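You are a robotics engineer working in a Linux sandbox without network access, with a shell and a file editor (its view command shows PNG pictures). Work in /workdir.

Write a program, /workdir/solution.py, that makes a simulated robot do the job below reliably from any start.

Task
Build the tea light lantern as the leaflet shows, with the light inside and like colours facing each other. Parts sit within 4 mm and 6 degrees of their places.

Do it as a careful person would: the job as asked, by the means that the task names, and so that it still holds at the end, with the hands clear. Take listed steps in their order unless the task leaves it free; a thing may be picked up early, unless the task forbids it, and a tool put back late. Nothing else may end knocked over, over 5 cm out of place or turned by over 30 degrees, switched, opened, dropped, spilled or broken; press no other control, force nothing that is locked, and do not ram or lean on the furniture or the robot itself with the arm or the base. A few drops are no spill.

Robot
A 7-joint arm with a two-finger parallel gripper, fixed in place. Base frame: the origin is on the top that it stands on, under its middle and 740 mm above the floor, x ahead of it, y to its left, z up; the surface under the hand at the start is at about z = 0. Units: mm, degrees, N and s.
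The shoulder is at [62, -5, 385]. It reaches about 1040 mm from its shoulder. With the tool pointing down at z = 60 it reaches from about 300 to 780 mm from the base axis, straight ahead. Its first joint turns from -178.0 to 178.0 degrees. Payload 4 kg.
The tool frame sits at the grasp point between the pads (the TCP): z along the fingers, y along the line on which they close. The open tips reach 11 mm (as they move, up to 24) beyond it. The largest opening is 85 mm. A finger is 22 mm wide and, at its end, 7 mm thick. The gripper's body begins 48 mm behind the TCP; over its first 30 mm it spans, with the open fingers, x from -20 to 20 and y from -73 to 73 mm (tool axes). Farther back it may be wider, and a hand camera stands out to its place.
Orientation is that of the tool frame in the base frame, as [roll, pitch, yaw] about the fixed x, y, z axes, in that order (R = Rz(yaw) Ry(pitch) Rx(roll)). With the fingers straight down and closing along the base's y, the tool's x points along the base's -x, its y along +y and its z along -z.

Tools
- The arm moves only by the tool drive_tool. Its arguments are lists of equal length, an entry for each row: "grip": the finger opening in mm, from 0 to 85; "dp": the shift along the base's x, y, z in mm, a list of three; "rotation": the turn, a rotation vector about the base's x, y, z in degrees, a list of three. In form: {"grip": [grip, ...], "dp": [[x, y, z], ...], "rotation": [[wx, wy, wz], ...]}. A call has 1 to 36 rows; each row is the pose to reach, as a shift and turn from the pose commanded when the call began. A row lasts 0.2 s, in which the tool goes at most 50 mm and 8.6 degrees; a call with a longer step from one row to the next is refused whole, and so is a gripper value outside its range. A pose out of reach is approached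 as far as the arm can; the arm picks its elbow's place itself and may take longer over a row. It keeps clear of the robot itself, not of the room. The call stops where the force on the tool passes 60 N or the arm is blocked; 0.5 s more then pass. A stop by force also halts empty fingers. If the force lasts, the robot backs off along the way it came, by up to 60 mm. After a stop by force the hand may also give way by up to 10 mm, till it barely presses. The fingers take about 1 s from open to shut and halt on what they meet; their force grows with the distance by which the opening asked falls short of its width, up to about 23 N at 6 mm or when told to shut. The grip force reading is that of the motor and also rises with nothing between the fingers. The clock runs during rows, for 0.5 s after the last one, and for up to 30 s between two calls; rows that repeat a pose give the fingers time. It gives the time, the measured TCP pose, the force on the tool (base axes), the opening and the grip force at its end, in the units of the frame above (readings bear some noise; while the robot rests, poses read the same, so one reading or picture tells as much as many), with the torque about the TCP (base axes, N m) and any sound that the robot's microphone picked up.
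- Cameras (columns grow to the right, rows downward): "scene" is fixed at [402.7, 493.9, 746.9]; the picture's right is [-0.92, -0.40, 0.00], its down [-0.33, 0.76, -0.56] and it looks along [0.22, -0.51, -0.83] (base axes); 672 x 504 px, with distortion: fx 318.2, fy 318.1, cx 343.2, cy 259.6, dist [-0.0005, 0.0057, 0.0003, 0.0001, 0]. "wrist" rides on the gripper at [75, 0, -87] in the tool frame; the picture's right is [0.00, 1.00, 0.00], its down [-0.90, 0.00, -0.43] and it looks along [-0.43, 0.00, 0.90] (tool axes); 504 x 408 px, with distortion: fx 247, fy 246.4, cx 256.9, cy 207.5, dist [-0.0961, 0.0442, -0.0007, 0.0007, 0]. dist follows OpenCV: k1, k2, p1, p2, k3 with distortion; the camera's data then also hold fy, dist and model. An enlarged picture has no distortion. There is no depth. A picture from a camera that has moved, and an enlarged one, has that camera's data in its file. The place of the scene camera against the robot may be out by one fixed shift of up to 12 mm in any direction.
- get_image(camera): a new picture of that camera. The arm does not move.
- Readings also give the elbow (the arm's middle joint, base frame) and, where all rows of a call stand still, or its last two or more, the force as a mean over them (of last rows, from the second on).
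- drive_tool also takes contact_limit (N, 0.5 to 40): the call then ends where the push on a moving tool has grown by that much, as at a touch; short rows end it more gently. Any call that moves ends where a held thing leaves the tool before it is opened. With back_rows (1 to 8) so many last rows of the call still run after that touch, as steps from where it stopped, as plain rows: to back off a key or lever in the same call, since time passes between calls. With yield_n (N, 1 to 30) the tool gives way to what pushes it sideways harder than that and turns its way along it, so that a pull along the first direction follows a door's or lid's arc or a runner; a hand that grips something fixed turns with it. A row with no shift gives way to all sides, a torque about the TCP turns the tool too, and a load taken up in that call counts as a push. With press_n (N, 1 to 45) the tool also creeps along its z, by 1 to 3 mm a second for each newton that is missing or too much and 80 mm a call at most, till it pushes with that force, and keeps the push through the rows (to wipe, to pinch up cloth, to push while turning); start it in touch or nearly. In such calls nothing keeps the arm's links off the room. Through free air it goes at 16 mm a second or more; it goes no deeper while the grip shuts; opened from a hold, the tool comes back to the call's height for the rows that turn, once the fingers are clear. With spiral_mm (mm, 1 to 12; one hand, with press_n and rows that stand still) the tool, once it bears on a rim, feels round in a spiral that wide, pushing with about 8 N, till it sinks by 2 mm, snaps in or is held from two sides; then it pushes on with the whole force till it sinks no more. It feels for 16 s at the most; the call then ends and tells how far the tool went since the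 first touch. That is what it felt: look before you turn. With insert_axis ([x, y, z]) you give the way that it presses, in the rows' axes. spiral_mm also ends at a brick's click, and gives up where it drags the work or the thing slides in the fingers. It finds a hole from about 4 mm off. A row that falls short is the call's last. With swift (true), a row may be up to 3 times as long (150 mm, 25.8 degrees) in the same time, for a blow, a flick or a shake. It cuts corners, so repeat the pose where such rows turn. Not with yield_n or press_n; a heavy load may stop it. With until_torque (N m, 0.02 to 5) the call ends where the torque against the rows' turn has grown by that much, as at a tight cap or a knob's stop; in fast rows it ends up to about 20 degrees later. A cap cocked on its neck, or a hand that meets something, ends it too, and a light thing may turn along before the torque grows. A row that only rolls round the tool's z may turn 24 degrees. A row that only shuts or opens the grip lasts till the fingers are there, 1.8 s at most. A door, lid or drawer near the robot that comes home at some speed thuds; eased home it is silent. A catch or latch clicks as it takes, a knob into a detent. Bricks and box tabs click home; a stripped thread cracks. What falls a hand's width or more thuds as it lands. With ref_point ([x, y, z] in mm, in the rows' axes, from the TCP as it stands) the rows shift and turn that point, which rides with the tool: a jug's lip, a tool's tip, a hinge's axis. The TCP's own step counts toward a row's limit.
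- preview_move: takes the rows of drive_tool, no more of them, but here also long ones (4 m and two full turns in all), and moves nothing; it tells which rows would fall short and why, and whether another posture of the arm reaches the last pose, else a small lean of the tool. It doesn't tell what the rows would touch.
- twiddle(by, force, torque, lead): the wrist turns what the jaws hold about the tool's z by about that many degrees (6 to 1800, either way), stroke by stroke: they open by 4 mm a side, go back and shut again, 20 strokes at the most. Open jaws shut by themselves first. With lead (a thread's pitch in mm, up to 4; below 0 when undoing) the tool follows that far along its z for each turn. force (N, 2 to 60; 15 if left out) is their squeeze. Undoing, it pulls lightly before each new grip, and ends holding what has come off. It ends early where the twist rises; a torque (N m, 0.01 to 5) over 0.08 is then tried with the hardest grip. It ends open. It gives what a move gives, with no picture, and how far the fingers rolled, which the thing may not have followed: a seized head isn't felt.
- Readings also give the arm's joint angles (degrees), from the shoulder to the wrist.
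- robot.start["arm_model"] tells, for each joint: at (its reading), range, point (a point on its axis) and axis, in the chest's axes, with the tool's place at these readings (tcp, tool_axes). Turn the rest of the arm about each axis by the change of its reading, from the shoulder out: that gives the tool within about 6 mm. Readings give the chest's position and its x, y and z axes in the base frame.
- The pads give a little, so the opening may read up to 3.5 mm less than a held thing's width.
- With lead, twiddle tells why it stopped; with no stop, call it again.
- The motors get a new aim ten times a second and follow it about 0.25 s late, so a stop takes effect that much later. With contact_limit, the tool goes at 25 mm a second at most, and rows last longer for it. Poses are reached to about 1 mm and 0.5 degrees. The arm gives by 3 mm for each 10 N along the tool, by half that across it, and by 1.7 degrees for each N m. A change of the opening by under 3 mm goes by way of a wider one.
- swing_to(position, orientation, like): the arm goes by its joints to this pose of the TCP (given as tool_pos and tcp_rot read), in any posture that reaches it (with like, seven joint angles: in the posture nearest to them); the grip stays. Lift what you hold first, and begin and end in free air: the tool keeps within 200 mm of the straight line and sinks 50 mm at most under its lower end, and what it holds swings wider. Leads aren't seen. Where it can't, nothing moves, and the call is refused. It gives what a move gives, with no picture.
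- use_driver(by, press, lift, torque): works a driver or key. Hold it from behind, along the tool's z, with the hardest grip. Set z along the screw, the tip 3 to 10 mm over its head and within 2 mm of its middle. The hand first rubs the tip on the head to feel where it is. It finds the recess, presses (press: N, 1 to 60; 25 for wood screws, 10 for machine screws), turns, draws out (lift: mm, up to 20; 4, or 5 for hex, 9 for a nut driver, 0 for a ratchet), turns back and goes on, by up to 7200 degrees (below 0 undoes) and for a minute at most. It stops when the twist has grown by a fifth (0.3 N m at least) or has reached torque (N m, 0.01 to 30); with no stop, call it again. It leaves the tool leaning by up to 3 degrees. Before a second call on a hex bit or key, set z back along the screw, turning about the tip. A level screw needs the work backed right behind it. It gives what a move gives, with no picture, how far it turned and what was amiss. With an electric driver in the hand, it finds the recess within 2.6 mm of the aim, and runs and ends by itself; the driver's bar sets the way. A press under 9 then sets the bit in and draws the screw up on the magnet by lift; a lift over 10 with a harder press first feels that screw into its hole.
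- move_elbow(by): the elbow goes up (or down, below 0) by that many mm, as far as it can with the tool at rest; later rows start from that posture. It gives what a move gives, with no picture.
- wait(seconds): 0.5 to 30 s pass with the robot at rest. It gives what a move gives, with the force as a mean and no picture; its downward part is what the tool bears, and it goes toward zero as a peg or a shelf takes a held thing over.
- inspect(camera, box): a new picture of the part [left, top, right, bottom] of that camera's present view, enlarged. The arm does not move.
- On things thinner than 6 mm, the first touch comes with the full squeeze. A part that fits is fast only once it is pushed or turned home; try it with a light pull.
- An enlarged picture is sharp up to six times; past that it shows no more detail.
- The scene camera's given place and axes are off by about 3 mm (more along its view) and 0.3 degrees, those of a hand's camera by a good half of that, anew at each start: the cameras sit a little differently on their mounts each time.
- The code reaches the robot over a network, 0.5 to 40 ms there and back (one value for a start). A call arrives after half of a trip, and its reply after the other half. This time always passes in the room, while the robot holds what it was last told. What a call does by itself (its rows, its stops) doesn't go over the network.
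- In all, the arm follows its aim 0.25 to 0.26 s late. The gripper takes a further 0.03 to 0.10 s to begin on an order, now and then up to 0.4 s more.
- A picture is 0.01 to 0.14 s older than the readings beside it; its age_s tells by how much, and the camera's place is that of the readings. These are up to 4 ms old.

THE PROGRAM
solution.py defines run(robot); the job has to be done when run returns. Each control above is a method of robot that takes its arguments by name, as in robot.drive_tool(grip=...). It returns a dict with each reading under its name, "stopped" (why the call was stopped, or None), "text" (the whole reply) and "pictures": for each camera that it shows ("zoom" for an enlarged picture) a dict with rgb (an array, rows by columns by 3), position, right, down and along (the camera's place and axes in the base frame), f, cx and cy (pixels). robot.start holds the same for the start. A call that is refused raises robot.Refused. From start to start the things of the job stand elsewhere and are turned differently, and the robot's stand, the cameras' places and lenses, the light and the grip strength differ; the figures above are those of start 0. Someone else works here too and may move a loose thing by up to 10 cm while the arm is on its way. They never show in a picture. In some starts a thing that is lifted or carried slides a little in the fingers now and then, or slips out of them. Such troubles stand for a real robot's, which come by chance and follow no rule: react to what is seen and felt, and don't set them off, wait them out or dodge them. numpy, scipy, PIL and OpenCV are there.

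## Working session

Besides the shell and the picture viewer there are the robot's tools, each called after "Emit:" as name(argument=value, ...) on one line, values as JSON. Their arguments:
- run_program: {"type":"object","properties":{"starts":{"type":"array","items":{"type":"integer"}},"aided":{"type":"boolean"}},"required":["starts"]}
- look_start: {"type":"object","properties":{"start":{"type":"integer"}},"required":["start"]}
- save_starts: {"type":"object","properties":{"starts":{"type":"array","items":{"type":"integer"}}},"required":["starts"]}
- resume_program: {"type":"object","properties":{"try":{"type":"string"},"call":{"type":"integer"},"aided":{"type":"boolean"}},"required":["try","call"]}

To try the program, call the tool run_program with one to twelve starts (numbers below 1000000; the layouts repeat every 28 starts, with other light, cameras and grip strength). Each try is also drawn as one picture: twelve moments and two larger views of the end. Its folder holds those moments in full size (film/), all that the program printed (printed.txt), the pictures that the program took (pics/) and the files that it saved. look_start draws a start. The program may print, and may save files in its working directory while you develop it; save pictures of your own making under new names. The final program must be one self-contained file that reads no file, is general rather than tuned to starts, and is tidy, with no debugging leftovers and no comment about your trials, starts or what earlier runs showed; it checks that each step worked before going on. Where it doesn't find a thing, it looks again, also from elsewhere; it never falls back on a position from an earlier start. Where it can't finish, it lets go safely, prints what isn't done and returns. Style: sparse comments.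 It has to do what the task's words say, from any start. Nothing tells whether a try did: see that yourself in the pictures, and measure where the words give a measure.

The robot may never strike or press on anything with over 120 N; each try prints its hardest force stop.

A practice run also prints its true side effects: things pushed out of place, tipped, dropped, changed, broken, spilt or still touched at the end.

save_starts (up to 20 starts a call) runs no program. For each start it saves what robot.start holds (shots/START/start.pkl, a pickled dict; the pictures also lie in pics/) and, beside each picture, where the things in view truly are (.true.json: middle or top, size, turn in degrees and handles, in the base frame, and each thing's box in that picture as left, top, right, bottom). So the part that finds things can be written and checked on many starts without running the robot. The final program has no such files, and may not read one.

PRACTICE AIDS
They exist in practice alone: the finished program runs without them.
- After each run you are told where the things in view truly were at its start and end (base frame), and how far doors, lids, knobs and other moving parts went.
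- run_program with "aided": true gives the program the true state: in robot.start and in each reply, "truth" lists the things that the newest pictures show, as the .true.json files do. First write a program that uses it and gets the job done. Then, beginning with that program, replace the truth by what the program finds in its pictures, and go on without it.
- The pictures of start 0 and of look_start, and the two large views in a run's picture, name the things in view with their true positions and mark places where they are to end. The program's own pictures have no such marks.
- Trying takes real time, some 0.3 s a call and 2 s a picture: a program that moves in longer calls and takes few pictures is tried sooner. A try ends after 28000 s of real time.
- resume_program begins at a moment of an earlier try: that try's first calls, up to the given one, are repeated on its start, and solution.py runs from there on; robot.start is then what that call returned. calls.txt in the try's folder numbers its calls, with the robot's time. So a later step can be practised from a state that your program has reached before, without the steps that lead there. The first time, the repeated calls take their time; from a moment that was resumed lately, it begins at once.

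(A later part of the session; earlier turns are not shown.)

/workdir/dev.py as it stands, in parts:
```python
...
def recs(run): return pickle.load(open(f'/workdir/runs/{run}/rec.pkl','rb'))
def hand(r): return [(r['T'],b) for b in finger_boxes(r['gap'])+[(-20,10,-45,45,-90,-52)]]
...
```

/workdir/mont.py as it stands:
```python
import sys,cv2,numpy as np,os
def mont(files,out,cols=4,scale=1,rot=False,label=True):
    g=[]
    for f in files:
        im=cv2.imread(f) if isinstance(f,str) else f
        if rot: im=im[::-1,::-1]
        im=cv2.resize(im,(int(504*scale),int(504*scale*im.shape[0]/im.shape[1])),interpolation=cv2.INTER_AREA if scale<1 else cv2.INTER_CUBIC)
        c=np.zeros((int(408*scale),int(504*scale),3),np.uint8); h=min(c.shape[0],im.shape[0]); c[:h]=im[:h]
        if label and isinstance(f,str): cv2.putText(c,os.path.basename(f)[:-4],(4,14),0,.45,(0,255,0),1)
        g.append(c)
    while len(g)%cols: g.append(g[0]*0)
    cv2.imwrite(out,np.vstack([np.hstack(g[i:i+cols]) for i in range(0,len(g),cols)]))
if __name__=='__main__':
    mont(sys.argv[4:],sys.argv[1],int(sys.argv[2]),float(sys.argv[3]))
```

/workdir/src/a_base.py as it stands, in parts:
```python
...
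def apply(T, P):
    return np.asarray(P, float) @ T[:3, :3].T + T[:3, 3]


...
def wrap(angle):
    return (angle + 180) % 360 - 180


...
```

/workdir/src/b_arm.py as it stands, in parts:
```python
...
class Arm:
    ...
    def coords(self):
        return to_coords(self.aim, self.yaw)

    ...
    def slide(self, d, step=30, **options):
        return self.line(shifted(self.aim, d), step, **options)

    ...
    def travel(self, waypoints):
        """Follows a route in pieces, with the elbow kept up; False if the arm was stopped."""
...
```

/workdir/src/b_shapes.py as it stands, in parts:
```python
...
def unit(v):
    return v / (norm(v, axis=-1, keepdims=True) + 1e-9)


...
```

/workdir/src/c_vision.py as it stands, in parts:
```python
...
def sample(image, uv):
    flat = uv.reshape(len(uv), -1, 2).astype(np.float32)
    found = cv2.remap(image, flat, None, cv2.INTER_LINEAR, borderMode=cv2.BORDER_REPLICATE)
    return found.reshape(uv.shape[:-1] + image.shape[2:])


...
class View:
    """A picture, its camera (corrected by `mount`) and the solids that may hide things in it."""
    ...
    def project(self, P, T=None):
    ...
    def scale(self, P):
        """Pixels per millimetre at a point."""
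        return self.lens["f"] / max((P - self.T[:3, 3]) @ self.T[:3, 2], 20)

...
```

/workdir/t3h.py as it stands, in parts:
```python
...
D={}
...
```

```bash
cd /workdir; cat src/exp1.py; cat dev.py dimfit.py t3h.py t6.py
```

```text
import pickle
np.set_printoptions(precision=2,suppress=True,linewidth=200)
def project(cam,P):
    P=np.atleast_2d(np.array(P,float))-cam['position']
    z=P@cam['along']; x=P@cam['right']/z; y=P@cam['down']/z
    if 'dist' in cam:
        k1,k2,p1,p2,k3=cam['dist']; r=x*x+y*y; s=1+k1*r+k2*r*r+k3*r**3
        x,y=x*s+2*p1*x*y+p2*(r+2*x*x),y*s+p1*(r+2*y*y)+2*p2*x*y
    return np.c_[cam['cx']+cam['f']*x,cam['cy']+cam.get('fy',cam['f'])*y]

_drive=Arm.drive
def drive(s,poses,**k):
    r=_drive(s,poses,**k); o=s.reply
    print('  %.1f'%o['time'],s.aim[:3,3],'err',s.T[:3,3]-s.aim[:3,3],'F',o.get('mean force',o['contact_force']),'g',o['finger_gap'],o['grip_force'],np.round(o['joint angles']),'el',o['elbow'],(o['stopped'] or '')[:40],[l for l in o['text'].split('\n') if l[:5] in ('heard','out o')])
    return r
Arm.drive=drive
_le=Arm.lift_elbow
def le(s):
    o=s.reply; T=s.T.copy(); _le(s)
    if s.reply is not o: print('  elbow',o['elbow'],s.reply['elbow'],SHOULDER+top_elbow(T)[1],'dt',s.reply['time']-o['time'],s.T[:3,3]-T[:3,3],s.T[:3,3]-s.aim[:3,3],np.round(s.reply['joint angles']),s.reply['stopped'])
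Arm.lift_elbow=le
def run(robot):
    a=Arm(robot); REC=[]
    w=robot.start['pictures']['wrist']; T0=a.T.copy()
    def things(o): return o['truth']['things'] if isinstance(o['truth'],dict) else o['truth']
    def pic(tag,P=None,part=None):
        if P is None: o=robot.get_image(camera='wrist'); p=o['pictures']['wrist']
        else:
            uv=project(w,apply(T0@inv(a.T),P)); lo=uv.min(0); hi=uv.max(0); c=(lo+hi)/2; h=max((hi-lo)[0]/504,(hi-lo)[1]/408,1/6)*np.array([252,204])
            h=np.minimum(h,[252,204]); c=np.clip(c,h,[504,408]-h)
            o=robot.inspect(camera='wrist',box=[float(x) for x in np.r_[c-h,c+h]]); p=o['pictures']['zoom']
        REC.append(dict(tag=tag,pic=p,T=a.T.copy(),gap=a.gap,truth=things(o),part=part,K=K,time=a.reply['time']))
        return things(o)
    def near(tr,name,p):
        L=[t for t in tr if name in t['name']]
        return min(L,key=lambda t:norm(np.array(t['centre'])-p)) if L else None
    BOX=dict(light=(-19,19,-19,19,0,38),post=(-9,9,-9,9,-17,100),window=(-37,37,-2.5,2.5,0,99),roof=(-58,58,-58,58,0,50))
    MID=dict(light=19,post=41.5,window=49.5,roof=25)
    def see(tag,kind,T,m=10):
        b=np.array(BOX[kind])+[-m,m]*3
        tr=pic(kind+' '+tag,apply(T,box_points([b],500)),T); p=apply(T,(0,0,MID[kind])); t=near(tr,'tea light' if kind=='light' else kind,p)
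        e=None if t is None else np.array(t['centre'])-p
        print('#',kind,tag,a.reply['time'],'gap',a.gap,e,t and (t['yaw'],t['tilt']))
        return e is not None and norm(e)<3, t
    tr=things(robot.start)
    posts=[t for t in tr if 'post' in t['name']]
    yaw=posts[0]['yaw']; K=pose(posts[0]['centre'][:2]+[0],yaw)@pose((-125,-30,0)); C=K[:3,3]
    light=near(tr,'tea light',C); roof=near(tr,'roof',C)
    fixed=STAND+[(K,(-67,67,-67,67,0,38)),(K,(108,302,14,46,0,28)),(K,(-288,-112,-12,82,0,24)),(K@pose((0,-192,0),0,(31,0)),(-330,330,-60,0,0,315)),(K,(-900,900,-600,-415,0,1500))]
    P={('post',i):K@pose((125+53*i,30,28)) for i in range(4)}
    P.update({('window',i):K@pose((-125-50*i,35,8),90) for i in range(4)})
    P['roof',0]=pose(roof['centre'][:2]+[8],roof['yaw']); P['light',0]=pose(np.array(light['centre'])-[0,0,19])
    def solids(skip=None): return fixed+[(T,BOX[k[0]]) for k,T in P.items() if k!=skip]
    def travel(T,extra=None,skip=None,margin=12,rise=0):
        pts=hand_points(a.opening)
        if extra is not None: pts=np.vstack([pts,extra])
        r=find_route(a.coords(),to_coords(T),pts,solids(skip),margin,rise)
        if r is None: raise Failure('no route')
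        a.lift_elbow()
        if not a.travel(r): print('# TRAVEL STOPPED',a.reply['stopped'])
        a.lift_elbow()
    q=a.coords(); q1=q.copy(); q1[2]=380; q2=q1.copy(); b=bearing(a.T); q2[3]=b+np.clip(q[3]-b,-100,100); a.travel([q,q1,q2])
    b=bearing(pose(C)@FLIP)
    H=lambda p,y,t=0: pose(p,y,(0,t))@FLIP
    ys=min((yaw+90,yaw-90),key=lambda y:abs(wrap(y-b)))
    travel(H(C+[0,0,350],ys)); pic('over')
    for u in (-120,120):
        travel(H(apply(K,(u,0,300)),ys,0)); pic('over')
    pl=apply(K,box_points([(-66,66,-66,66,32,33)],500))
    for off,y,t in (((0,0,230),-80,0),((60,0,190),-30,15),((-60,0,190),30,-15),((0,0,130),90,0),((0,0,130),-90,0)):
        travel(H(apply(pose(C,b),off),b+y,t)); pic('plinth',pl,K)
    def job(key,grasps,goals,gap,depth):
        kind=key[0]; pts=hand_points(gap)
        for k in range(3):
            T=P[key]; best=(np.inf,)
            for c0,g in grasps:
                c=c0+strain(T@g)+strain(raised(T@g,70))
                if c>=best[0]: continue
                c2,j=min((strain(D@g)+strain(raised(D@g,depth+35)),j) for j,D in enumerate(goals)); c+=c2
                if c>=best[0]: continue
                c+=max(0,12-clearance(apply(T@g,pts),solids(key)))**2*.3
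                if c<best[0]: best=(c,g,goals[j])
            c,g,D=best; G=T@g; print('# plan',key,c,to_coords(G),to_coords(D@g))
            a.opening=gap; a.lift_elbow()
            travel(raised(G,85 if kind!='light' else 110)); ok,t=see('seen',kind,T)
            if ok: a.servo(raised(G,55),.6); a.slide((0,0,-55),5,contact_limit=5); a.servo(G,.8); ok,t=see('at',kind,T)
            if ok or t is None: break
            a.slide((0,0,100)); t=near(pic('lost'),'tea light' if kind=='light' else kind,T[:3,3]); P[key]=pose(np.array(t['centre'])-[0,0,MID[kind]],t['yaw'])
        a.grip(0); rel=inv(a.T)@T; see('held',kind,T)
        a.slide((0,0,45),10); ok,t=see('up',kind,a.T@rel)
        ex=apply(rel,box_points([np.array(BOX[kind])-[0,0,0,0,10,0]],15))
        travel(raised(D@inv(rel),depth+25),ex,key,8); ok,t=see('over',kind,a.T@rel)
        if not ok:
            print('# SLID')
            if t is None or norm(np.array(t['centre'])-apply(a.T@rel,(0,0,MID[kind])))>30: pic('lost'); raise Failure('slid')
            rel=inv(a.T)@shifted(a.T@rel,np.array(t['centre'])-apply(a.T@rel,(0,0,MID[kind])))
        a.servo(raised(D@inv(rel),depth+4),.35,rel[:3,3]); see('near',kind,a.T@rel)
        if a.slide((0,0,-min(depth+6,14)),2,contact_limit=4) and depth>8: a.slide((0,0,8-depth),5,contact_limit=7)
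        print('# seat',(a.T@rel)[:3,3]-D[:3,3]); see('down',kind,a.T@rel)
        if key==('post',0):
            a.slide((0,0,-12),1,contact_limit=22); a.slide((0,0,3),1); a.slide((0,0,12),1); a.slide((0,0,-6),1,contact_limit=4)
        a.grip(min(gap,a.gap+16)); a.slide((0,0,80)); P[key]=D; see('in',kind,D)
    try:
        rnd=lambda z,low:[(abs(t)*.6,pose((0,0,z),y,(0,t))@FLIP@pose((0,0,-(low+11*abs(np.tan(np.radians(t))))))) for y in range(0,360,15) for t in range(-45,46,5)]
        job(('light',0),rnd(12,22.5-5),[K@pose((0,0,32),y) for y in range(0,360,30)],60,6)
        socks=[K@pose((0,0,0),90*k)@pose((-42,-42,32)) for k in range(4)]
        gp=[(abs(t)*.6,pose((0,0,80),y,(0,t))@FLIP) for y in (0,90,180,270) for t in range(-45,46,5)]
        M=[[min(c+strain(P['post',i]@g)+strain(raised(P['post',i]@g,70))+strain(D@g)+strain(raised(D@g,60)) for c,g in gp) for D in socks] for i in range(4)]
        perm=min(itertools.permutations(range(4)),key=lambda q:sum(M[i][q[i]] for i in range(4)))
        for i in range(4): job(('post',i),gp,[socks[perm[i]]],40,17)
        travel(H(C+[0,0,230],ys)); pic('frame',apply(K,box_points([(-56,56,-56,56,32,132)],500)),K)
        gw=[(abs(t)*.6,pose((0,0,81),y,(0,t))@FLIP) for y in (0,180) for t in range(-45,46,5)]
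        for i,k in [(0,0),(2,2),(1,1),(3,3)]:
            job(('window',i),gw,[K@pose((0,0,0),90*k)@pose((0,-42,32),f) for f in (0,180)],25,100)
        job(('roof',0),rnd(42,24-7),[K@pose((0,0,124),y) for y in range(0,360,90)],45,8)
    finally:
        pickle.dump(REC,open('rec.pkl','wb')); print('\n'*60)
import pickle,sys,time,os,glob
for f in ('a_base','b_arm','b_shapes','c_vision','d_find'):
    if os.path.exists(f'/workdir/src/{f}.py'): exec(compile(open(f'/workdir/src/{f}.py').read(),f'src/{f}.py','exec'))
from mont import mont
np.set_printoptions(precision=2,suppress=True,linewidth=220)
def recs(run): return pickle.load(open(f'/workdir/runs/{run}/rec.pkl','rb'))
def hand(r): return [(r['T'],b) for b in finger_boxes(r['gap'])+[(-20,10,-45,45,-90,-52)]]
def overlay(view,shape,T,k=2,others=(),text='',crop=False):
    im=cv2.resize(view.lens['rgb'][:,:,::-1],None,fx=k,fy=k,interpolation=cv2.INTER_CUBIC)
    im=(255*(im/255.)**.7).astype(np.uint8)
    rows,out,ol=view.edges(shape,T,others)
    uv=(view.project(apply(T,rows[:,:3]))+.5)*k-.5
    for p,o in zip(uv,ol): cv2.circle(im,tuple((p*16).astype(int)),20,(0,255,0) if o else (255,255,0),-1,cv2.LINE_AA,4)
    cv2.putText(im,text,(4,24),0,.7,(255,255,255),2)
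    return im
def d6(A,B):
    D=inv(A)@B; return np.r_[D[:3,3],rotvec(D)]
def calib(R):
    V=[View(r['pic'],screens=hand(r)) for r in R if r['tag']=='plinth']; K=R[0]['K']
    sig=np.array([5,5,1.5,.15,.15,2, 2,2,2,.3,.3,.3])
    d,e,f=refine(V,PLINTH,K,K,sig,np.zeros(12),reaches=(4,3,2,1,.5,.3,.3))
    return V,K@nudge(d[:6]),d[6:],e,f
from scipy.optimize import least_squares
from dev import *
import dev
_edge=dev.edge
dev.edge=lambda a,b,one,two,tone,count=None:_edge(a,b,one,two,tone,count or 7)
def matches(view,shape,T,reach):
    n=len(shape.rows); sh=Shape(shape.bounds,shape.boxes,np.c_[shape.rows,np.arange(n)])
    rows,out,ol=view.edges(sh,T); P=apply(T,rows[:,:3]); sc=view.scale(P.mean(0)); span=max(reach*sc,2)+1
    off=np.linspace(-span,span,61)
    uv,nrm,ev,g=view.profiles(P,out@T[:3,:3].T,rows[:,12].astype(int),ol,off)
    m=ev[:,1:-1]*(1-.4*(off[1:-1]/span)**2)*(g[:,1:-1]>=np.maximum(g[:,:-2],g[:,2:]))
    k=m.argmax(1); ok=m.max(1)>.25
    return rows[ok,14].astype(int),(uv+off[1:-1][k][:,None]*nrm)[ok],nrm[ok]
def dimfit(make,x0,cases,reaches=(2,1.5,1,.6,.5),xs=3):
    """cases: (views,T,sigma)"""
    x0=np.array(x0,float); n=len(x0); L=[len(c[2]) for c in cases]; o=np.cumsum([n]+L); z=np.r_[x0,np.zeros(sum(L))]
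    for reach in reaches:
        sh=make(z[:n]); M=[]
        for c,(V,T,s) in enumerate(cases):
            d=z[o[c]:o[c+1]]
            for v in V:
                if len(d)>6: v.T=v.given@nudge(d[6:])
                M.append((c,v)+matches(v,sh,T@nudge(d[:6]),reach))
        def res(z):
            sh=make(z[:n]); r=[(z[:n]-x0)/xs*.3]
            for c,v,i,uv,nr in M:
                d=z[o[c]:o[c+1]]; C=v.given@nudge(d[6:]) if len(d)>6 else v.T
                e=((v.project(apply(cases[c][1]@nudge(d[:6]),sh.rows[i,:3]),C)-uv)*nr).sum(1); r.append(np.sign(e)*.5*np.sqrt(np.log1p((e/.5)**2)))
            r+= [np.tile(z[o[c]:o[c+1]]/np.array(cases[c][2])*.3,8) for c in range(len(cases))]
            return np.concatenate(r)
        r=least_squares(res,z,max_nfev=12); z=r.x
        print(z[:n],np.median(abs(r.fun)))
    return z[:n],[z[o[c]:o[c+1]] for c in range(len(cases))]
if __name__=='__main__':
    def make(x):
        return Shape(block(67, 0, 38), [block(57.5, 8, 31.8)], rim(oblong(x[0]), 32, WHITE),
               rim(circle(x[1]), x[3], GOLD), rim(circle(x[2])[::-1], x[3], GOLD),
               *[rim(oblong(x[4])[::-1] + c, 32, WHITE) for c in oblong(x[5])])
    C=[]
    for run in ('010_start1','010_start9','010_start27','010_start8'):
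        R=recs(run); V,K,m,e,f=calib(R); K[2,3]=0; C.append((V,pose(K[:3,3],heading(K)),[5,5,3,.3,.3,2,3,3,3,.5,.5,.5]))
        for v in V: v.given=v.T.copy()
    x,D=dimfit(make,[58,25,20,38,6.25,42],C)
    for d in D: print(d)
from dimfit import *
RUNS=('010_start1','010_start9','010_start27','010_start8')
D={}
for run in RUNS:
    R=recs(run); V,K,m,e,f=calib(R); D[run]=(R,m,K)
def pairs(kind):
    for run,(R,m,K) in D.items():
        for i,r in enumerate(R):
            if r['tag']==kind+' seen' and R[i+2]['tag']==kind+' held':
                yield [View(q['pic'],m,hand(q)) for q in R[i:i+2]],r['part'],run,i
from t3h import *
MID=dict(light=19,post=41.5,window=49.5,roof=25)
def grip_frame(T):
    y=T[:3,1]; x=unit(np.cross(y,[0,0,1.])); F=np.eye(4); F[:3,:3]=np.c_[x,y,np.cross(x,y)]; F[:3,3]=T[:3,3]; return F
bad=[]
for run,(R,m,K) in D.items():
    for i,r in enumerate(R):
        if r['part'] is None or ' ' not in r['tag']: continue
        kind,tag=r['tag'].split()
        if len(sys.argv)>1 and kind not in sys.argv[1:]: continue
        G=raised(r['part'],K[2,3]); c=apply(G,(0,0,MID[kind]))
        L=[t for t in r['truth'] if ('tea light' if kind=='light' else kind) in t['name']]
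        t=min(L,key=lambda t:norm(t['centre']-c)) if L else None
        sh=dict(light=LIGHT,post=POST,roof=ROOF).get(kind) or PANELS[RED if t is None or 'red' in t['name'] else BLUE]
        v=View(r['pic'],m,hand(r)); t0=time.time(); K0=raised(R[0]['K'],K[2,3])
        O=[(K0,(108,302,14,46,0,27.5)),(K0,(-288,-112,-12,82,0,24)),(K0,block(58,0,31.5))]+[(pose(np.array(q['centre'])-[0,0,41.5],q['yaw']),b) for q in r['truth'] if 'post' in q['name'] and q is not t for b in POST.boxes]
        if tag in('held','up','over','near','down'):
            sig=dict(light=(2,.4,3,1,5,.01),post=(1.5,.4,12,.4,2,.5),window=(1.5,.4,14,.4,2.5,.4),roof=(2,.5,3,1,4,4))[kind]
            T,f=locate([v],sh,G,sig,grip_frame(r['T']),O)
        else:
            sig=dict(light=(3,3,3,7,7,.01),post=(1.5,1.5,1,1,1,1.5),window=(2,1.5,1,1.5,.5,1),roof=(3,3,1,1,1,3))[kind]
            T,f=locate([v],sh,G,sig,None,O)
        e=apply(T,(0,0,MID[kind]))-t['centre']-[0,0,K[2,3]-(.5 if kind in('post','window') and tag in ('seen','at','in','held') else 0)] if t else np.ones(3)*99
        flag=norm(e[:2])>1.3 or abs(e[2])>1.6 or f<.6 or abs(lean(T)-t['tilt'])>1.5
        print(run[4:],i,r['tag'].ljust(12),'err',e,'tilt %.1f'%lean(T),t and t['tilt'],'q %.2f'%f,'%.2fs'%(time.time()-t0),'<<<' if flag else '')
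        if flag: bad.append(overlay(v,sh,T,others=O,text=f'{run} {i} {r["tag"]} {f:.2f}'))
if bad: mont(bad[:12],'v/m.png',4,.95)
```

```bash
cd /workdir; cat show.py mont.py; python - <<'E'
from dev import *
R=recs('010_start9')
for i,r in enumerate(R): print(i,r['tag'],r['gap'],end=' | ')
E
```

```text
import pickle,cv2,sys
from mont import mont
R=pickle.load(open(f'runs/{sys.argv[1]}/rec.pkl','rb'))
def im(i):
    r=R[i];a=r['pic']['rgb'][:,:,::-1].copy(); cv2.putText(a,str(i)+' '+r['tag'],(4,18),0,.6,(0,255,0),1); return a
I=eval(sys.argv[2])
mont([im(i) for i in I],'v/m.png',int(sys.argv[3]) if len(sys.argv)>3 else 4,float(sys.argv[4]) if len(sys.argv)>4 else .85)
import sys,cv2,numpy as np,os
def mont(files,out,cols=4,scale=1,rot=False,label=True):
    g=[]
    for f in files:
        im=cv2.imread(f) if isinstance(f,str) else f
        if rot: im=im[::-1,::-1]
        im=cv2.resize(im,(int(504*scale),int(504*scale*im.shape[0]/im.shape[1])),interpolation=cv2.INTER_AREA if scale<1 else cv2.INTER_CUBIC)
        c=np.zeros((int(408*scale),int(504*scale),3),np.uint8); h=min(c.shape[0],im.shape[0]); c[:h]=im[:h]
        if label and isinstance(f,str): cv2.putText(c,os.path.basename(f)[:-4],(4,14),0,.45,(0,255,0),1)
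        g.append(c)
    while len(g)%cols: g.append(g[0]*0)
    cv2.imwrite(out,np.vstack([np.hstack(g[i:i+cols]) for i in range(0,len(g),cols)]))
if __name__=='__main__':
    mont(sys.argv[4:],sys.argv[1],int(sys.argv[2]),float(sys.argv[3]))
0 over 85.4 | 1 over 85.4 | 2 over 85.4 | 3 plinth 85.4 | 4 plinth 85.4 | 5 plinth 85.4 | 6 plinth 85.4 | 7 plinth 85.4 | 8 light seen 60.6 | 9 light at 60.6 | 10 lost 60.6 | 11 light seen 60.6 | 12 light at 60.6 | 13 light held 37.5 | 14 light up 37.5 | 15 light over 37.5 | 16 light near 37.5 | 17 light down 37.5 | 18 light in 53.4 | 19 post seen 40.2 | 20 post at 40.2 | 21 post held 18.0 | 22 post up 18.0 | 23 post over 18.0 | 24 post near 18.0 | 25 post down 18.0 | 26 post in 33.9 | 27 post seen 39.9 | 28 post at 39.9 | 29 post held 17.9 | 30 post up 17.9 | 31 post over 17.9 | 32 post near 17.9 | 33 post down 17.9 | 34 post in 34.0 | 35 post seen 40.0 | 36 post at 40.0 | 37 post held 18.1 | 38 post up 18.1 | 39 post over 18.1 | 40 post near 18.1 | 41 post down 18.1 | 42 post in 34.0 | 43 post seen 40.0 | 44 post at 40.0 | 45 post held 17.9 | 46 post up 17.9 | 47 post over 17.9 | 48 post near 17.9 | 49 post down 17.9 | 50 post in 34.1 | 51 frame 34.1 | 52 window seen 24.9 | 53 window at 24.9 | 54 window held 5.4 | 55 window up 5.4 | 56 window over 5.4 | 57 window near 5.4 | 58 window down 5.4 | 59 window in 22.0 | 60 window seen 24.6 | 61 window at 24.6 | 62 window held 5.3 | 63 window up 5.3 | 64 window over 5.3 | 65 window near 5.3 | 66 window down 5.3 | 67 window in 20.7 | 68 window seen 24.5 | 69 window at 24.5 | 70 window held 5.2 | 71 window up 5.2 | 72 window over 5.2 | 73 window near 5.2 | 74 window down 5.2 | 75 window in 20.9 | 76 window seen 24.5 | 77 window at 24.5 | 78 window held 5.2 | 79 window up 5.2 | 80 window over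 5.2 | 81 window near 5.2 | 82 window down 5.2 | 83 window in 20.7 | 84 roof seen 44.9 | 85 roof at 44.9 | 86 roof held 20.1 | 87 roof up 20.1 | 88 roof over 20.1 | 89 roof near 20.1 | 90 roof down 20.1 | 91 roof in 36.8 | 
```

View /workdir/start0/pics/000_scene.png

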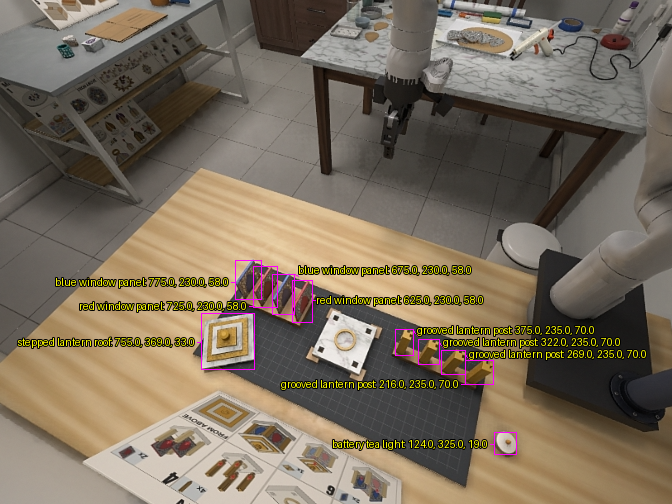

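```bash
cd /workdir; python show.py 010_start9 "[52,53,55,56,57,59,68,69,71,72,73,75]" 4 1
```

```text
(no output)
```

View /workdir/v/m.png

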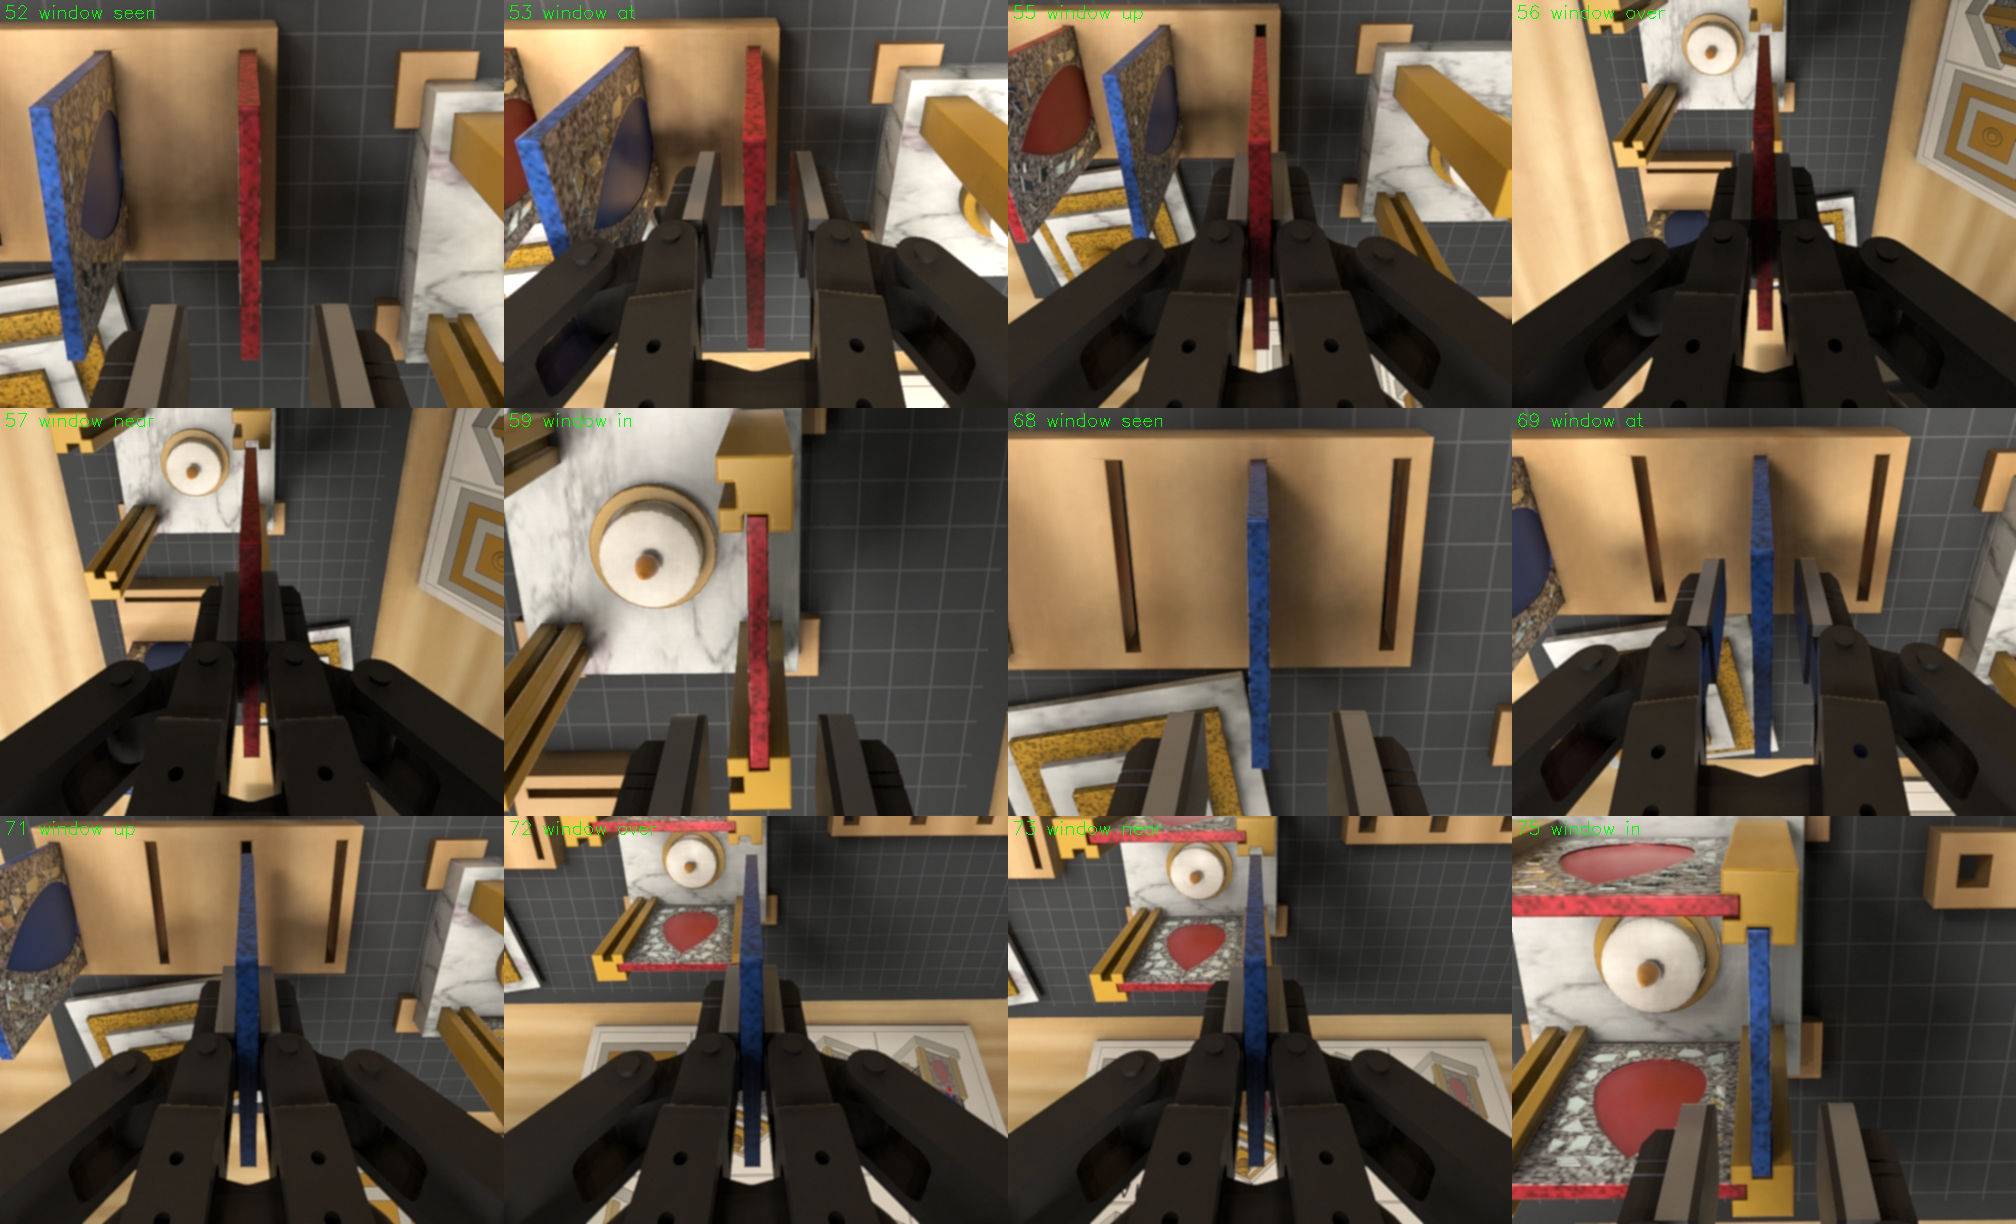

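```bash
cd /workdir; cat > t7.py <<'E'
from t3h import *
R,m,K=D['010_start9']
print([t for t in R[55]['truth'] if 'window' in t['name']][:2])
# short edges: triangulate in the panel frame using true centres
out={}
for run,(R,m,K) in D.items():
    for i,r in enumerate(R):
        if not r['tag'].startswith('window'): continue
        G=r['part']; c=apply(G,(0,0,49.5))
        L=[t for t in r['truth'] if 'window' in t['name']]
        if not L: continue
        t=min(L,key=lambda t:norm(t['centre']-c))
        if norm(t['centre']-c)>8 or t['tilt']>1: continue
        T=G.copy(); T[:3,3]+=t['centre']-c+[0,0,K[2,3]]
        v=View(r['pic'],m,hand(r)); eye=apply(inv(T),v.T[:3,3]); s=np.sign(eye[0])
        res=[]
        for name,p,o in (('nb',(37*s,0,0),(s,0,-.3)),('nt',(37*s,0,99),(s,0,.3)),('ft',(-37*s,0,99),(-s,0,.3))):
            P=apply(T,np.array(p)+np.array([[0,y,0] for y in (-1,0,1)])); sight=unit(v.T[:3,3]-P[1]); ac=unit(np.cross(sight,T[:3,1])); ac*=np.sign(ac@T[:3,:3]@np.array(o))
            sc=v.scale(P[1]); off=np.linspace(-4,4,81)
            uv=v.project(P[:,None]+off[:,None]*ac); im=sample(v.rgb,uv).mean(0); g=norm(np.gradient(im,axis=0),axis=1)
            res.append('%s %5.1f (%4.1f)'%(name,off[g.argmax()],g.max()))
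        print(run[4:],i,r['tag'].ljust(12),'eye %.0f %.0f'%(eye[0]*s,eye[2]),*res, t['centre'])
E
python t7.py
```

```text
[{'name': 'red window panel', 'centre': [425.0, 270.0, 103.0], 'size': [74.0, 5.0, 99.0], 'yaw': -90.0, 'tilt': 0, 'foot_top_z': [53.0, 152.0]}, {'name': 'blue window panel', 'centre': [375.0, 270.0, 58.0], 'size': [74.0, 5.0, 99.0], 'yaw': -90.0, 'tilt': 0, 'foot_top_z': [8.0, 107.0]}]
start1 49 window seen  eye 76 251 nb  -3.6 (10.6) nt  -0.6 (11.0) ft  -0.1 ( 8.7) [425.0, 220.0, 58.0]
start1 50 window at    eye 76 167 nb   2.6 ( 4.1) nt  -0.7 ( 6.8) ft  -0.4 (34.4) [425.0, 220.0, 58.0]
start1 51 window held  eye 76 166 nb   2.5 ( 4.3) nt   0.2 ( 8.8) ft  -0.7 (35.4) [425.0, 220.0, 58.0]
start9 52 window seen  eye 75 253 nb  -3.7 ( 7.8) nt  -1.6 ( 5.1) ft   0.0 ( 6.5) [425.0, 270.0, 58.0]
start9 53 window at    eye 76 169 nb   3.0 ( 2.8) nt  -0.5 ( 6.6) ft   0.1 (24.9) [425.0, 270.0, 58.0]
start9 54 window held  eye 77 169 nb   2.8 ( 2.7) nt  -0.8 ( 6.9) ft  -0.1 (20.1) [425.0, 270.0, 58.0]
start9 55 window up    eye 77 169 nb   4.0 (10.6) nt  -0.6 ( 5.9) ft  -0.3 (32.0) [425.0, 270.0, 103.0]
start9 56 window over  eye 77 175 nb  -2.1 (16.1) nt   0.4 ( 2.7) ft  -0.4 (25.3) [551.0, 194.0, 200.0]
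start9 57 window near  eye 77 176 nb  -2.2 (15.1) nt  -0.2 ( 3.1) ft  -0.2 (28.1) [550.0, 193.0, 186.0]
start9 58 window down  eye 77 175 nb  -3.9 ( 0.4) nt  -0.2 ( 7.9) ft   0.6 (12.9) [550.0, 192.0, 82.0]
start9 59 window in    eye 76 254 nb  -3.8 ( 7.2) nt  -0.2 (20.7) ft   1.0 (22.8) [550.0, 192.0, 82.0]
start9 60 window seen  eye 77 254 nb  -3.5 ( 7.9) nt  -1.4 ( 5.3) ft  -0.5 (11.3) [325.0, 270.0, 58.0]
start9 61 window at    eye 78 170 nb   2.7 ( 2.3) nt  -0.7 ( 5.7) ft  -0.5 (17.3) [325.0, 270.0, 58.0]
start9 62 window held  eye 78 170 nb   2.5 ( 2.1) nt  -0.7 ( 5.6) ft  -0.5 (18.1) [325.0, 270.0, 58.0]
start9 63 window up    eye 77 171 nb   3.9 (11.6) nt  -1.4 ( 6.2) ft   0.5 (25.3) [325.0, 270.0, 102.0]
start9 64 window over  eye 78 174 nb  -1.9 (15.5) nt  -0.6 ( 4.2) ft   2.9 (19.7) [551.0, 274.0, 203.0]
start9 65 window near  eye 78 174 nb  -1.4 (14.5) nt  -0.6 ( 4.4) ft  -0.2 ( 5.9) [550.0, 278.0, 185.0]
start9 66 window down  eye 78 173 nb  -2.9 ( 0.4) nt  -0.4 ( 7.4) ft  -0.3 (14.1) [550.0, 278.0, 82.0]
start9 67 window in    eye 78 254 nb  -4.0 ( 3.7) nt  -0.1 (11.8) ft   1.1 (22.1) [550.0, 277.0, 82.0]
start9 68 window seen  eye 78 254 nb  -3.8 ( 6.6) nt  -1.6 ( 6.7) ft   0.0 ( 9.8) [375.0, 270.0, 58.0]
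start9 69 window at    eye 77 168 nb   2.2 ( 3.1) nt  -1.0 ( 6.0) ft   4.0 (34.2) [375.0, 270.0, 58.0]
start9 70 window held  eye 77 168 nb   2.2 ( 3.0) nt  -1.0 ( 5.6) ft   4.0 (34.5) [374.0, 270.0, 58.0]
start9 71 window up    eye 78 169 nb   3.8 (10.9) nt  -0.9 ( 5.6) ft   0.1 (26.4) [375.0, 270.0, 102.0]
start9 72 window over  eye 77 168 nb  -1.9 ( 9.9) nt  -0.6 ( 4.0) ft   3.8 (37.0) [595.0, 234.0, 206.0]
start9 73 window near  eye 77 169 nb  -2.4 (10.1) nt  -1.1 ( 5.1) ft   0.1 (22.5) [591.0, 235.0, 186.0]
start9 74 window down  eye 78 168 nb  -0.3 ( 0.2) nt   0.5 (13.9) ft   3.5 (15.0) [591.0, 234.0, 82.0]
start9 75 window in    eye 79 249 nb  -4.0 ( 1.6) nt   0.4 (20.6) ft   0.6 (14.6) [591.0, 234.0, 82.0]
start9 76 window seen  eye 79 252 nb  -4.0 ( 6.8) nt  -0.2 ( 4.0) ft   0.1 (10.7) [275.0, 270.0, 58.0]
start9 77 window at    eye 77 169 nb   2.3 ( 2.4) nt  -0.8 ( 5.3) ft  -0.3 (26.0) [275.0, 270.0, 58.0]
start9 78 window held  eye 77 169 nb   2.3 ( 2.2) nt  -0.7 ( 5.2) ft  -0.2 (24.8) [275.0, 270.0, 58.0]
start9 79 window up    eye 77 170 nb  -1.9 ( 7.5) nt  -0.9 ( 7.4) ft   0.1 (26.1) [275.0, 269.0, 103.0]
start9 80 window over  eye 77 169 nb  -2.3 (10.6) nt  -0.7 ( 5.3) ft  -0.2 (29.4) [510.0, 234.0, 208.0]
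start9 81 window near  eye 77 169 nb  -2.4 (13.2) nt  -0.8 ( 6.8) ft   0.0 (32.1) [508.0, 235.0, 185.0]
start9 82 window down  eye 78 169 nb   3.7 ( 0.3) nt   0.3 (14.4) ft  -0.1 (13.9) [509.0, 235.0, 82.0]
start9 83 window in    eye 76 250 nb  -3.6 ( 2.2) nt  -0.5 (17.5) ft   1.2 (14.9) [509.0, 235.0, 82.0]
start27 49 window seen  eye 74 252 nb  -3.0 ( 8.5) nt  -0.9 ( 6.8) ft  -0.3 (11.0) [425.0, 220.0, 58.0]
start27 50 window at    eye 75 167 nb  -4.0 ( 3.2) nt   0.4 ( 7.3) ft  -0.8 (26.8) [425.0, 220.0, 58.0]
start27 51 window held  eye 75 167 nb  -4.0 ( 3.1) nt   0.2 ( 5.8) ft  -0.8 (27.9) [425.0, 220.0, 58.0]
start8 49 window seen  eye 79 257 nb  -3.7 ( 8.3) nt  -0.6 (12.6) ft  -0.1 ( 8.1) [220.0, -325.0, 58.0]
start8 50 window at    eye 77 170 nb   3.0 ( 4.0) nt  -0.3 ( 6.9) ft   2.9 (44.3) [220.0, -325.0, 58.0]
start8 51 window held  eye 77 171 nb   2.8 ( 3.1) nt  -0.8 ( 7.6) ft   3.5 (39.7) [220.0, -325.0, 58.0]
start8 52 window up    eye 77 172 nb  -1.5 (11.3) nt  -2.2 (11.7) ft   0.6 (34.2) [220.0, -326.0, 103.0]
start8 53 window over  eye 77 172 nb  -1.5 (20.4) nt  -1.8 ( 4.5) ft   0.4 (36.1) [146.0, -450.0, 204.0]
start8 54 window near  eye 77 172 nb  -1.1 (17.8) nt  -1.5 ( 4.8) ft   4.0 (34.9) [143.0, -450.0, 186.0]
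start8 55 window down  eye 77 171 nb  -1.3 ( 0.2) nt  -0.4 (12.6) ft   3.6 (21.5) [142.0, -451.0, 82.0]
start8 56 window in    eye 76 250 nb  -3.0 ( 5.8) nt   0.1 (10.8) ft   0.9 (25.1) [142.0, -451.0, 82.0]
start8 57 window seen  eye 76 256 nb  -3.3 ( 9.9) nt  -1.2 (10.6) ft  -0.1 (25.1) [220.0, -225.0, 58.0]
start8 58 window at    eye 77 171 nb   2.6 ( 2.6) nt  -0.9 ( 8.3) ft   4.0 (25.5) [220.0, -225.0, 58.0]
start8 59 window held  eye 77 171 nb   2.4 ( 3.7) nt  -0.5 ( 7.1) ft   4.0 (32.8) [220.0, -225.0, 58.0]
start8 60 window up    eye 78 172 nb  -0.8 (11.5) nt  -0.9 ( 5.8) ft  -0.6 (37.0) [219.0, -226.0, 102.0]
start8 61 window over  eye 78 171 nb  -1.3 (17.8) nt  -0.1 ( 6.1) ft   4.0 (38.2) [228.0, -450.0, 206.0]
start8 62 window near  eye 78 172 nb  -1.4 (19.1) nt  -0.3 ( 6.7) ft   4.0 (15.5) [227.0, -451.0, 186.0]
start8 63 window down  eye 78 172 nb  -1.1 ( 0.2) nt  -0.8 ( 9.8) ft   0.3 (14.1) [227.0, -451.0, 81.0]
start8 64 window in    eye 79 249 nb  -3.8 ( 0.2) nt  -0.1 (12.5) ft   1.1 (26.9) [227.0, -451.0, 82.0]
start8 65 window seen  eye 78 256 nb  -3.2 (10.1) nt  -1.0 (11.4) ft  -0.4 (20.9) [220.0, -275.0, 58.0]
start8 66 window at    eye 77 170 nb   2.4 ( 3.6) nt  -0.4 ( 5.2) ft   2.7 (37.4) [220.0, -275.0, 58.0]
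start8 67 window held  eye 77 171 nb   2.6 ( 3.1) nt  -0.3 ( 6.4) ft   3.5 (36.9) [220.0, -275.0, 58.0]
start8 68 window up    eye 77 172 nb   3.9 (13.0) nt  -2.0 (12.1) ft   0.0 (33.5) [220.0, -275.0, 103.0]
start8 69 window over  eye 77 172 nb  -1.6 (14.1) nt  -1.7 (10.6) ft   0.3 (47.6) [186.0, -494.0, 208.0]
start8 70 window near  eye 77 172 nb  -1.7 (13.6) nt  -1.7 (10.6) ft   0.3 (44.4) [185.0, -492.0, 185.0]
start8 71 window down  eye 78 171 nb   4.0 ( 0.3) nt   0.9 (21.2) ft   3.3 (16.3) [183.0, -492.0, 82.0]
start8 72 window in    eye 77 249 nb  -3.6 ( 4.2) nt   0.5 (25.5) ft   0.5 (12.8) [184.0, -492.0, 82.0]
start8 73 window seen  eye 95 242 nb   2.5 ( 5.1) nt   0.3 ( 4.3) ft  -0.5 (22.1) [220.0, -175.0, 58.0]
start8 74 window at    eye 92 156 nb  -0.1 ( 4.4) nt  -0.3 (10.7) ft  -0.5 (23.9) [220.0, -175.0, 58.0]
start8 75 window held  eye 92 156 nb  -0.1 ( 4.1) nt  -0.5 ( 9.1) ft  -0.5 (23.2) [220.0, -175.0, 58.0]
start8 76 window up    eye 92 157 nb  -1.7 ( 8.4) nt  -0.6 ( 9.7) ft  -0.2 (23.6) [221.0, -176.0, 104.0]
start8 77 window over  eye 92 157 nb  -2.5 (13.0) nt  -0.9 ( 9.4) ft   0.1 (28.2) [184.0, -407.0, 207.0]
start8 78 window near  eye 91 157 nb  -3.0 (16.8) nt  -1.3 (10.5) ft   0.4 (36.5) [186.0, -408.0, 185.0]
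start8 79 window down  eye 92 157 nb   0.4 ( 0.4) nt  -1.4 (22.4) ft   0.6 (17.3) [185.0, -408.0, 81.0]
start8 80 window in    eye 93 237 nb   1.4 ( 0.3) nt  -0.3 (19.7) ft   1.0 (12.1) [185.0, -408.0, 82.0]
```

```bash
cd /workdir; ls runs/010_start9 runs/010_start9/film; python - <<'E'
from dev import *
R=recs('010_start9')
ims=[]
for i in (56,57,64,72,73,80):
    a=R[i]['pic']['rgb'][0:130,190:320,::-1]; a=cv2.resize(a,(520,520),interpolation=cv2.INTER_CUBIC); ims.append((255*(a/255.)**.7).astype(np.uint8))
cv2.imwrite('v/m.png',np.vstack([np.hstack(ims[:3]),np.hstack(ims[3:])]))
E
```

```text
runs/010_start9:
calls.txt
film
film.png
pics
printed.txt
rec.pkl
solution.py

runs/010_start9/film:
00_0s.png
01_22s.png
02_39s.png
03_62s.png
04_86s.png
05_103s.png
06_131s.png
07_156s.png
08_194s.png
09_241s.png
10_288s.png
11_346s.png
```

View /workdir/v/m.png

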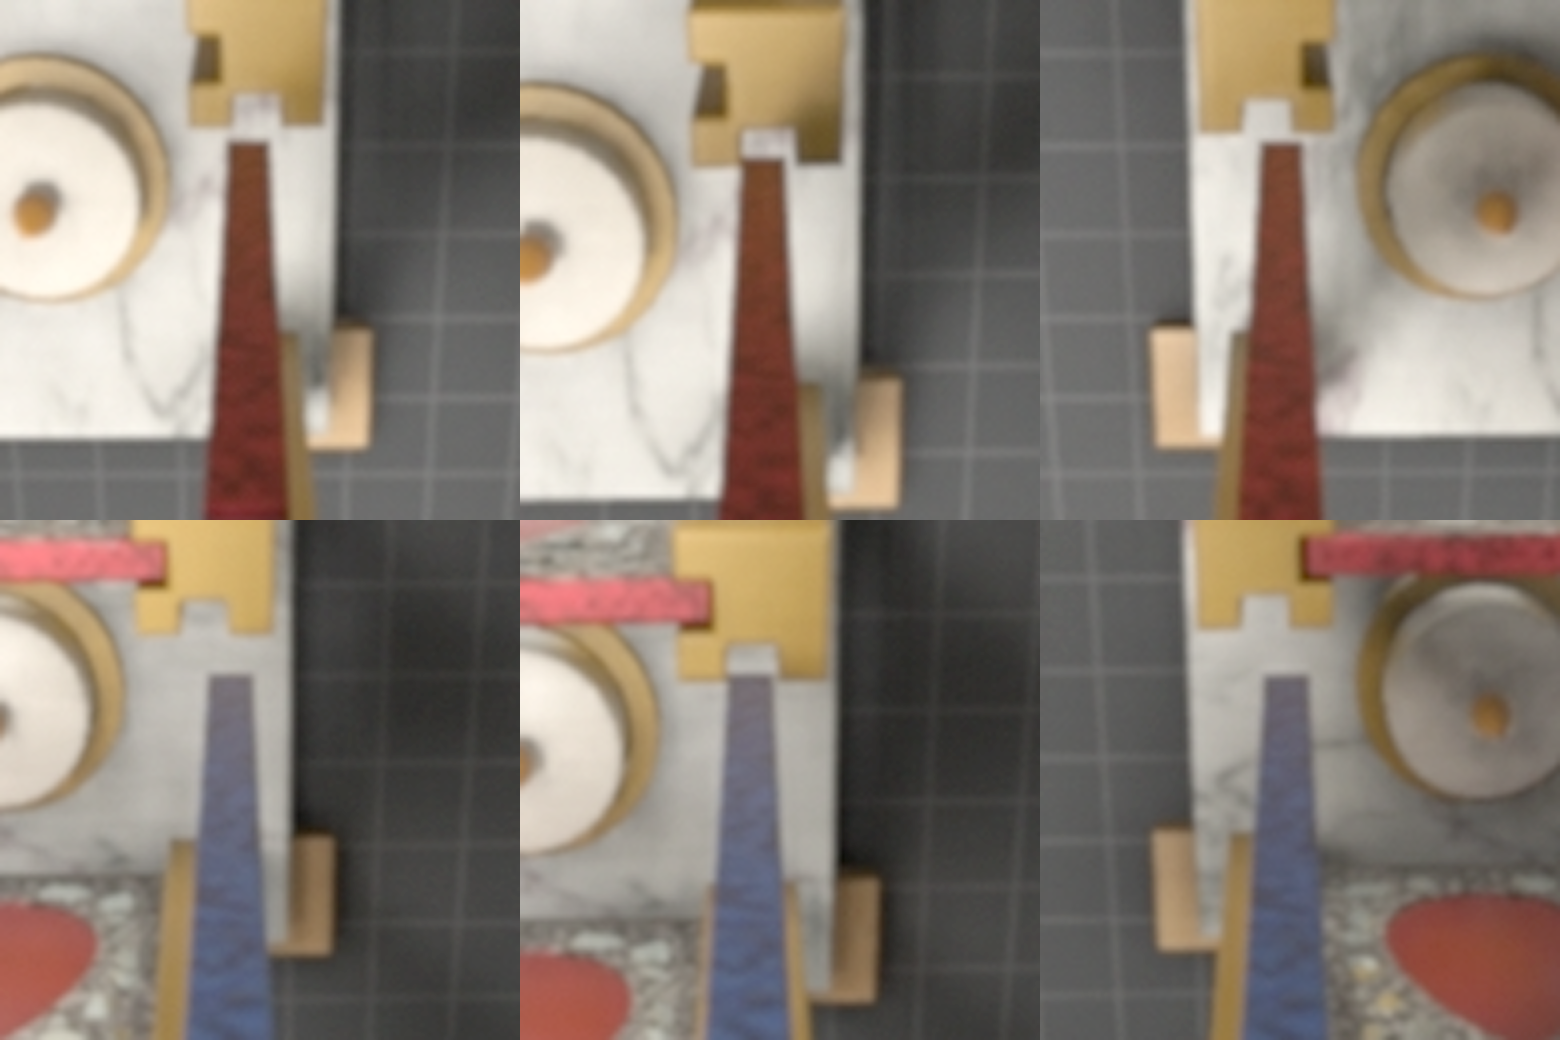

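```bash
cd /workdir; grep -n "" runs/010_start9/calls.txt | sed -n '1,12p'; grep -n "window up\|window over" runs/010_start9/printed.txt | head; awk '{print}' runs/010_start9/calls.txt | sed -n '225,260p' | cut -c1-150
```

```text
1:1 3.1 s drive_tool
2:2 4.4 s move_elbow
3:3 5.5 s drive_tool
4:4 7.3 s drive_tool
5:5 7.3 s get_image
6:6 8.8 s drive_tool
7:7 8.8 s get_image
8:8 10.9 s drive_tool
9:9 10.9 s get_image
10:10 13.1 s drive_tool
11:11 15.2 s drive_tool
12:12 16.5 s drive_tool
199:# window up 222.0 gap 5.4 [ 0.1  -0.56 -0.2 ] (-90.0, 0)
202:# window over 227.6 gap 5.4 [ 0.11 -0.24 -6.  ] (-180.0, 1)
231:# window up 257.1 gap 5.3 [-0.2 -0.1 -0.4] (-90.0, 0)
234:# window over 261.7 gap 5.3 [-0.39 -0.49 -3.5 ] (-180.0, 0)
257:# window up 285.3 gap 5.2 [-1.  -0.7 -0.4] (-90.0, 0)
259:# window over 288.1 gap 5.2 [-0.02 -0.28  0.6 ] (-90.0, 1)
282:# window up 312.3 gap 5.2 [ 0.5 -0.2  0.3] (-90.0, 0)
285:# window over 315.4 gap 5.2 [0.47 0.05 0.49] (-90.0, 1)
225 257.1 s drive_tool
226 257.1 s inspect
227 260.6 s drive_tool
228 261.7 s drive_tool
229 261.7 s inspect
230 262.9 s drive_tool
231 263.8 s drive_tool
232 264.7 s drive_tool
233 264.7 s inspect
234 266.9 s drive_tool
235 271.5 s drive_tool
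236 271.5 s inspect
237 272.6 s drive_tool
238 274.0 s drive_tool
239 274.0 s inspect
240 276.4 s drive_tool
241 277.7 s drive_tool
242 277.8 s inspect
243 279.1 s drive_tool
244 282.0 s drive_tool
245 282.0 s inspect
246 283.6 s drive_tool
247 283.6 s inspect
248 285.3 s drive_tool
249 285.3 s inspect
250 288.1 s drive_tool
251 288.1 s inspect
252 289.3 s drive_tool
253 290.2 s drive_tool
254 290.2 s inspect
255 292.4 s drive_tool
256 297.0 s drive_tool
257 297.0 s inspect
258 298.2 s drive_tool
259 299.5 s drive_tool
260 299.5 s inspect
```

```bash
cd /workdir; cat src/a_base.py src/b_arm.py > solution.py; cat >> solution.py <<'E'
import pickle
def run(robot):
    a=Arm(robot); a.opening=0; R=[]
    s=robot.get_image(camera='scene')['pictures']['scene']
    a.slide((0,0,200))
    tgt=np.array(s['position'])+np.array(s['along'])*480
    print(s['position'],tgt,a.T)
    q=a.coords(); q2=q.copy(); q2[:2]=tgt[:2]; q2[2]=400; 
    q2[3]=q[3]+wrap(2*(np.degrees(np.arctan2(s['right'][1],s['right'][0]))-q[3]))/2
    a.travel([q,q2])
    P=a.T[:3,3]-[0,0,40]-s['position']; u=s['cx']+s['f']*(P@s['right'])/(P@s['along']); v=s['cy']+s['f']*(P@s['down'])/(P@s['along'])
    o=robot.inspect(camera='scene',box=[u-56,v-42,u+56,v+42]); R.append((o['pictures'],a.T))
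    pickle.dump(R,open('z.pkl','wb')); print('\n'*40)
E
grep -n "222\.0" runs/010_start9/calls.txt
```

```text
196:196 222.0 s drive_tool
197:197 222.0 s inspect
```

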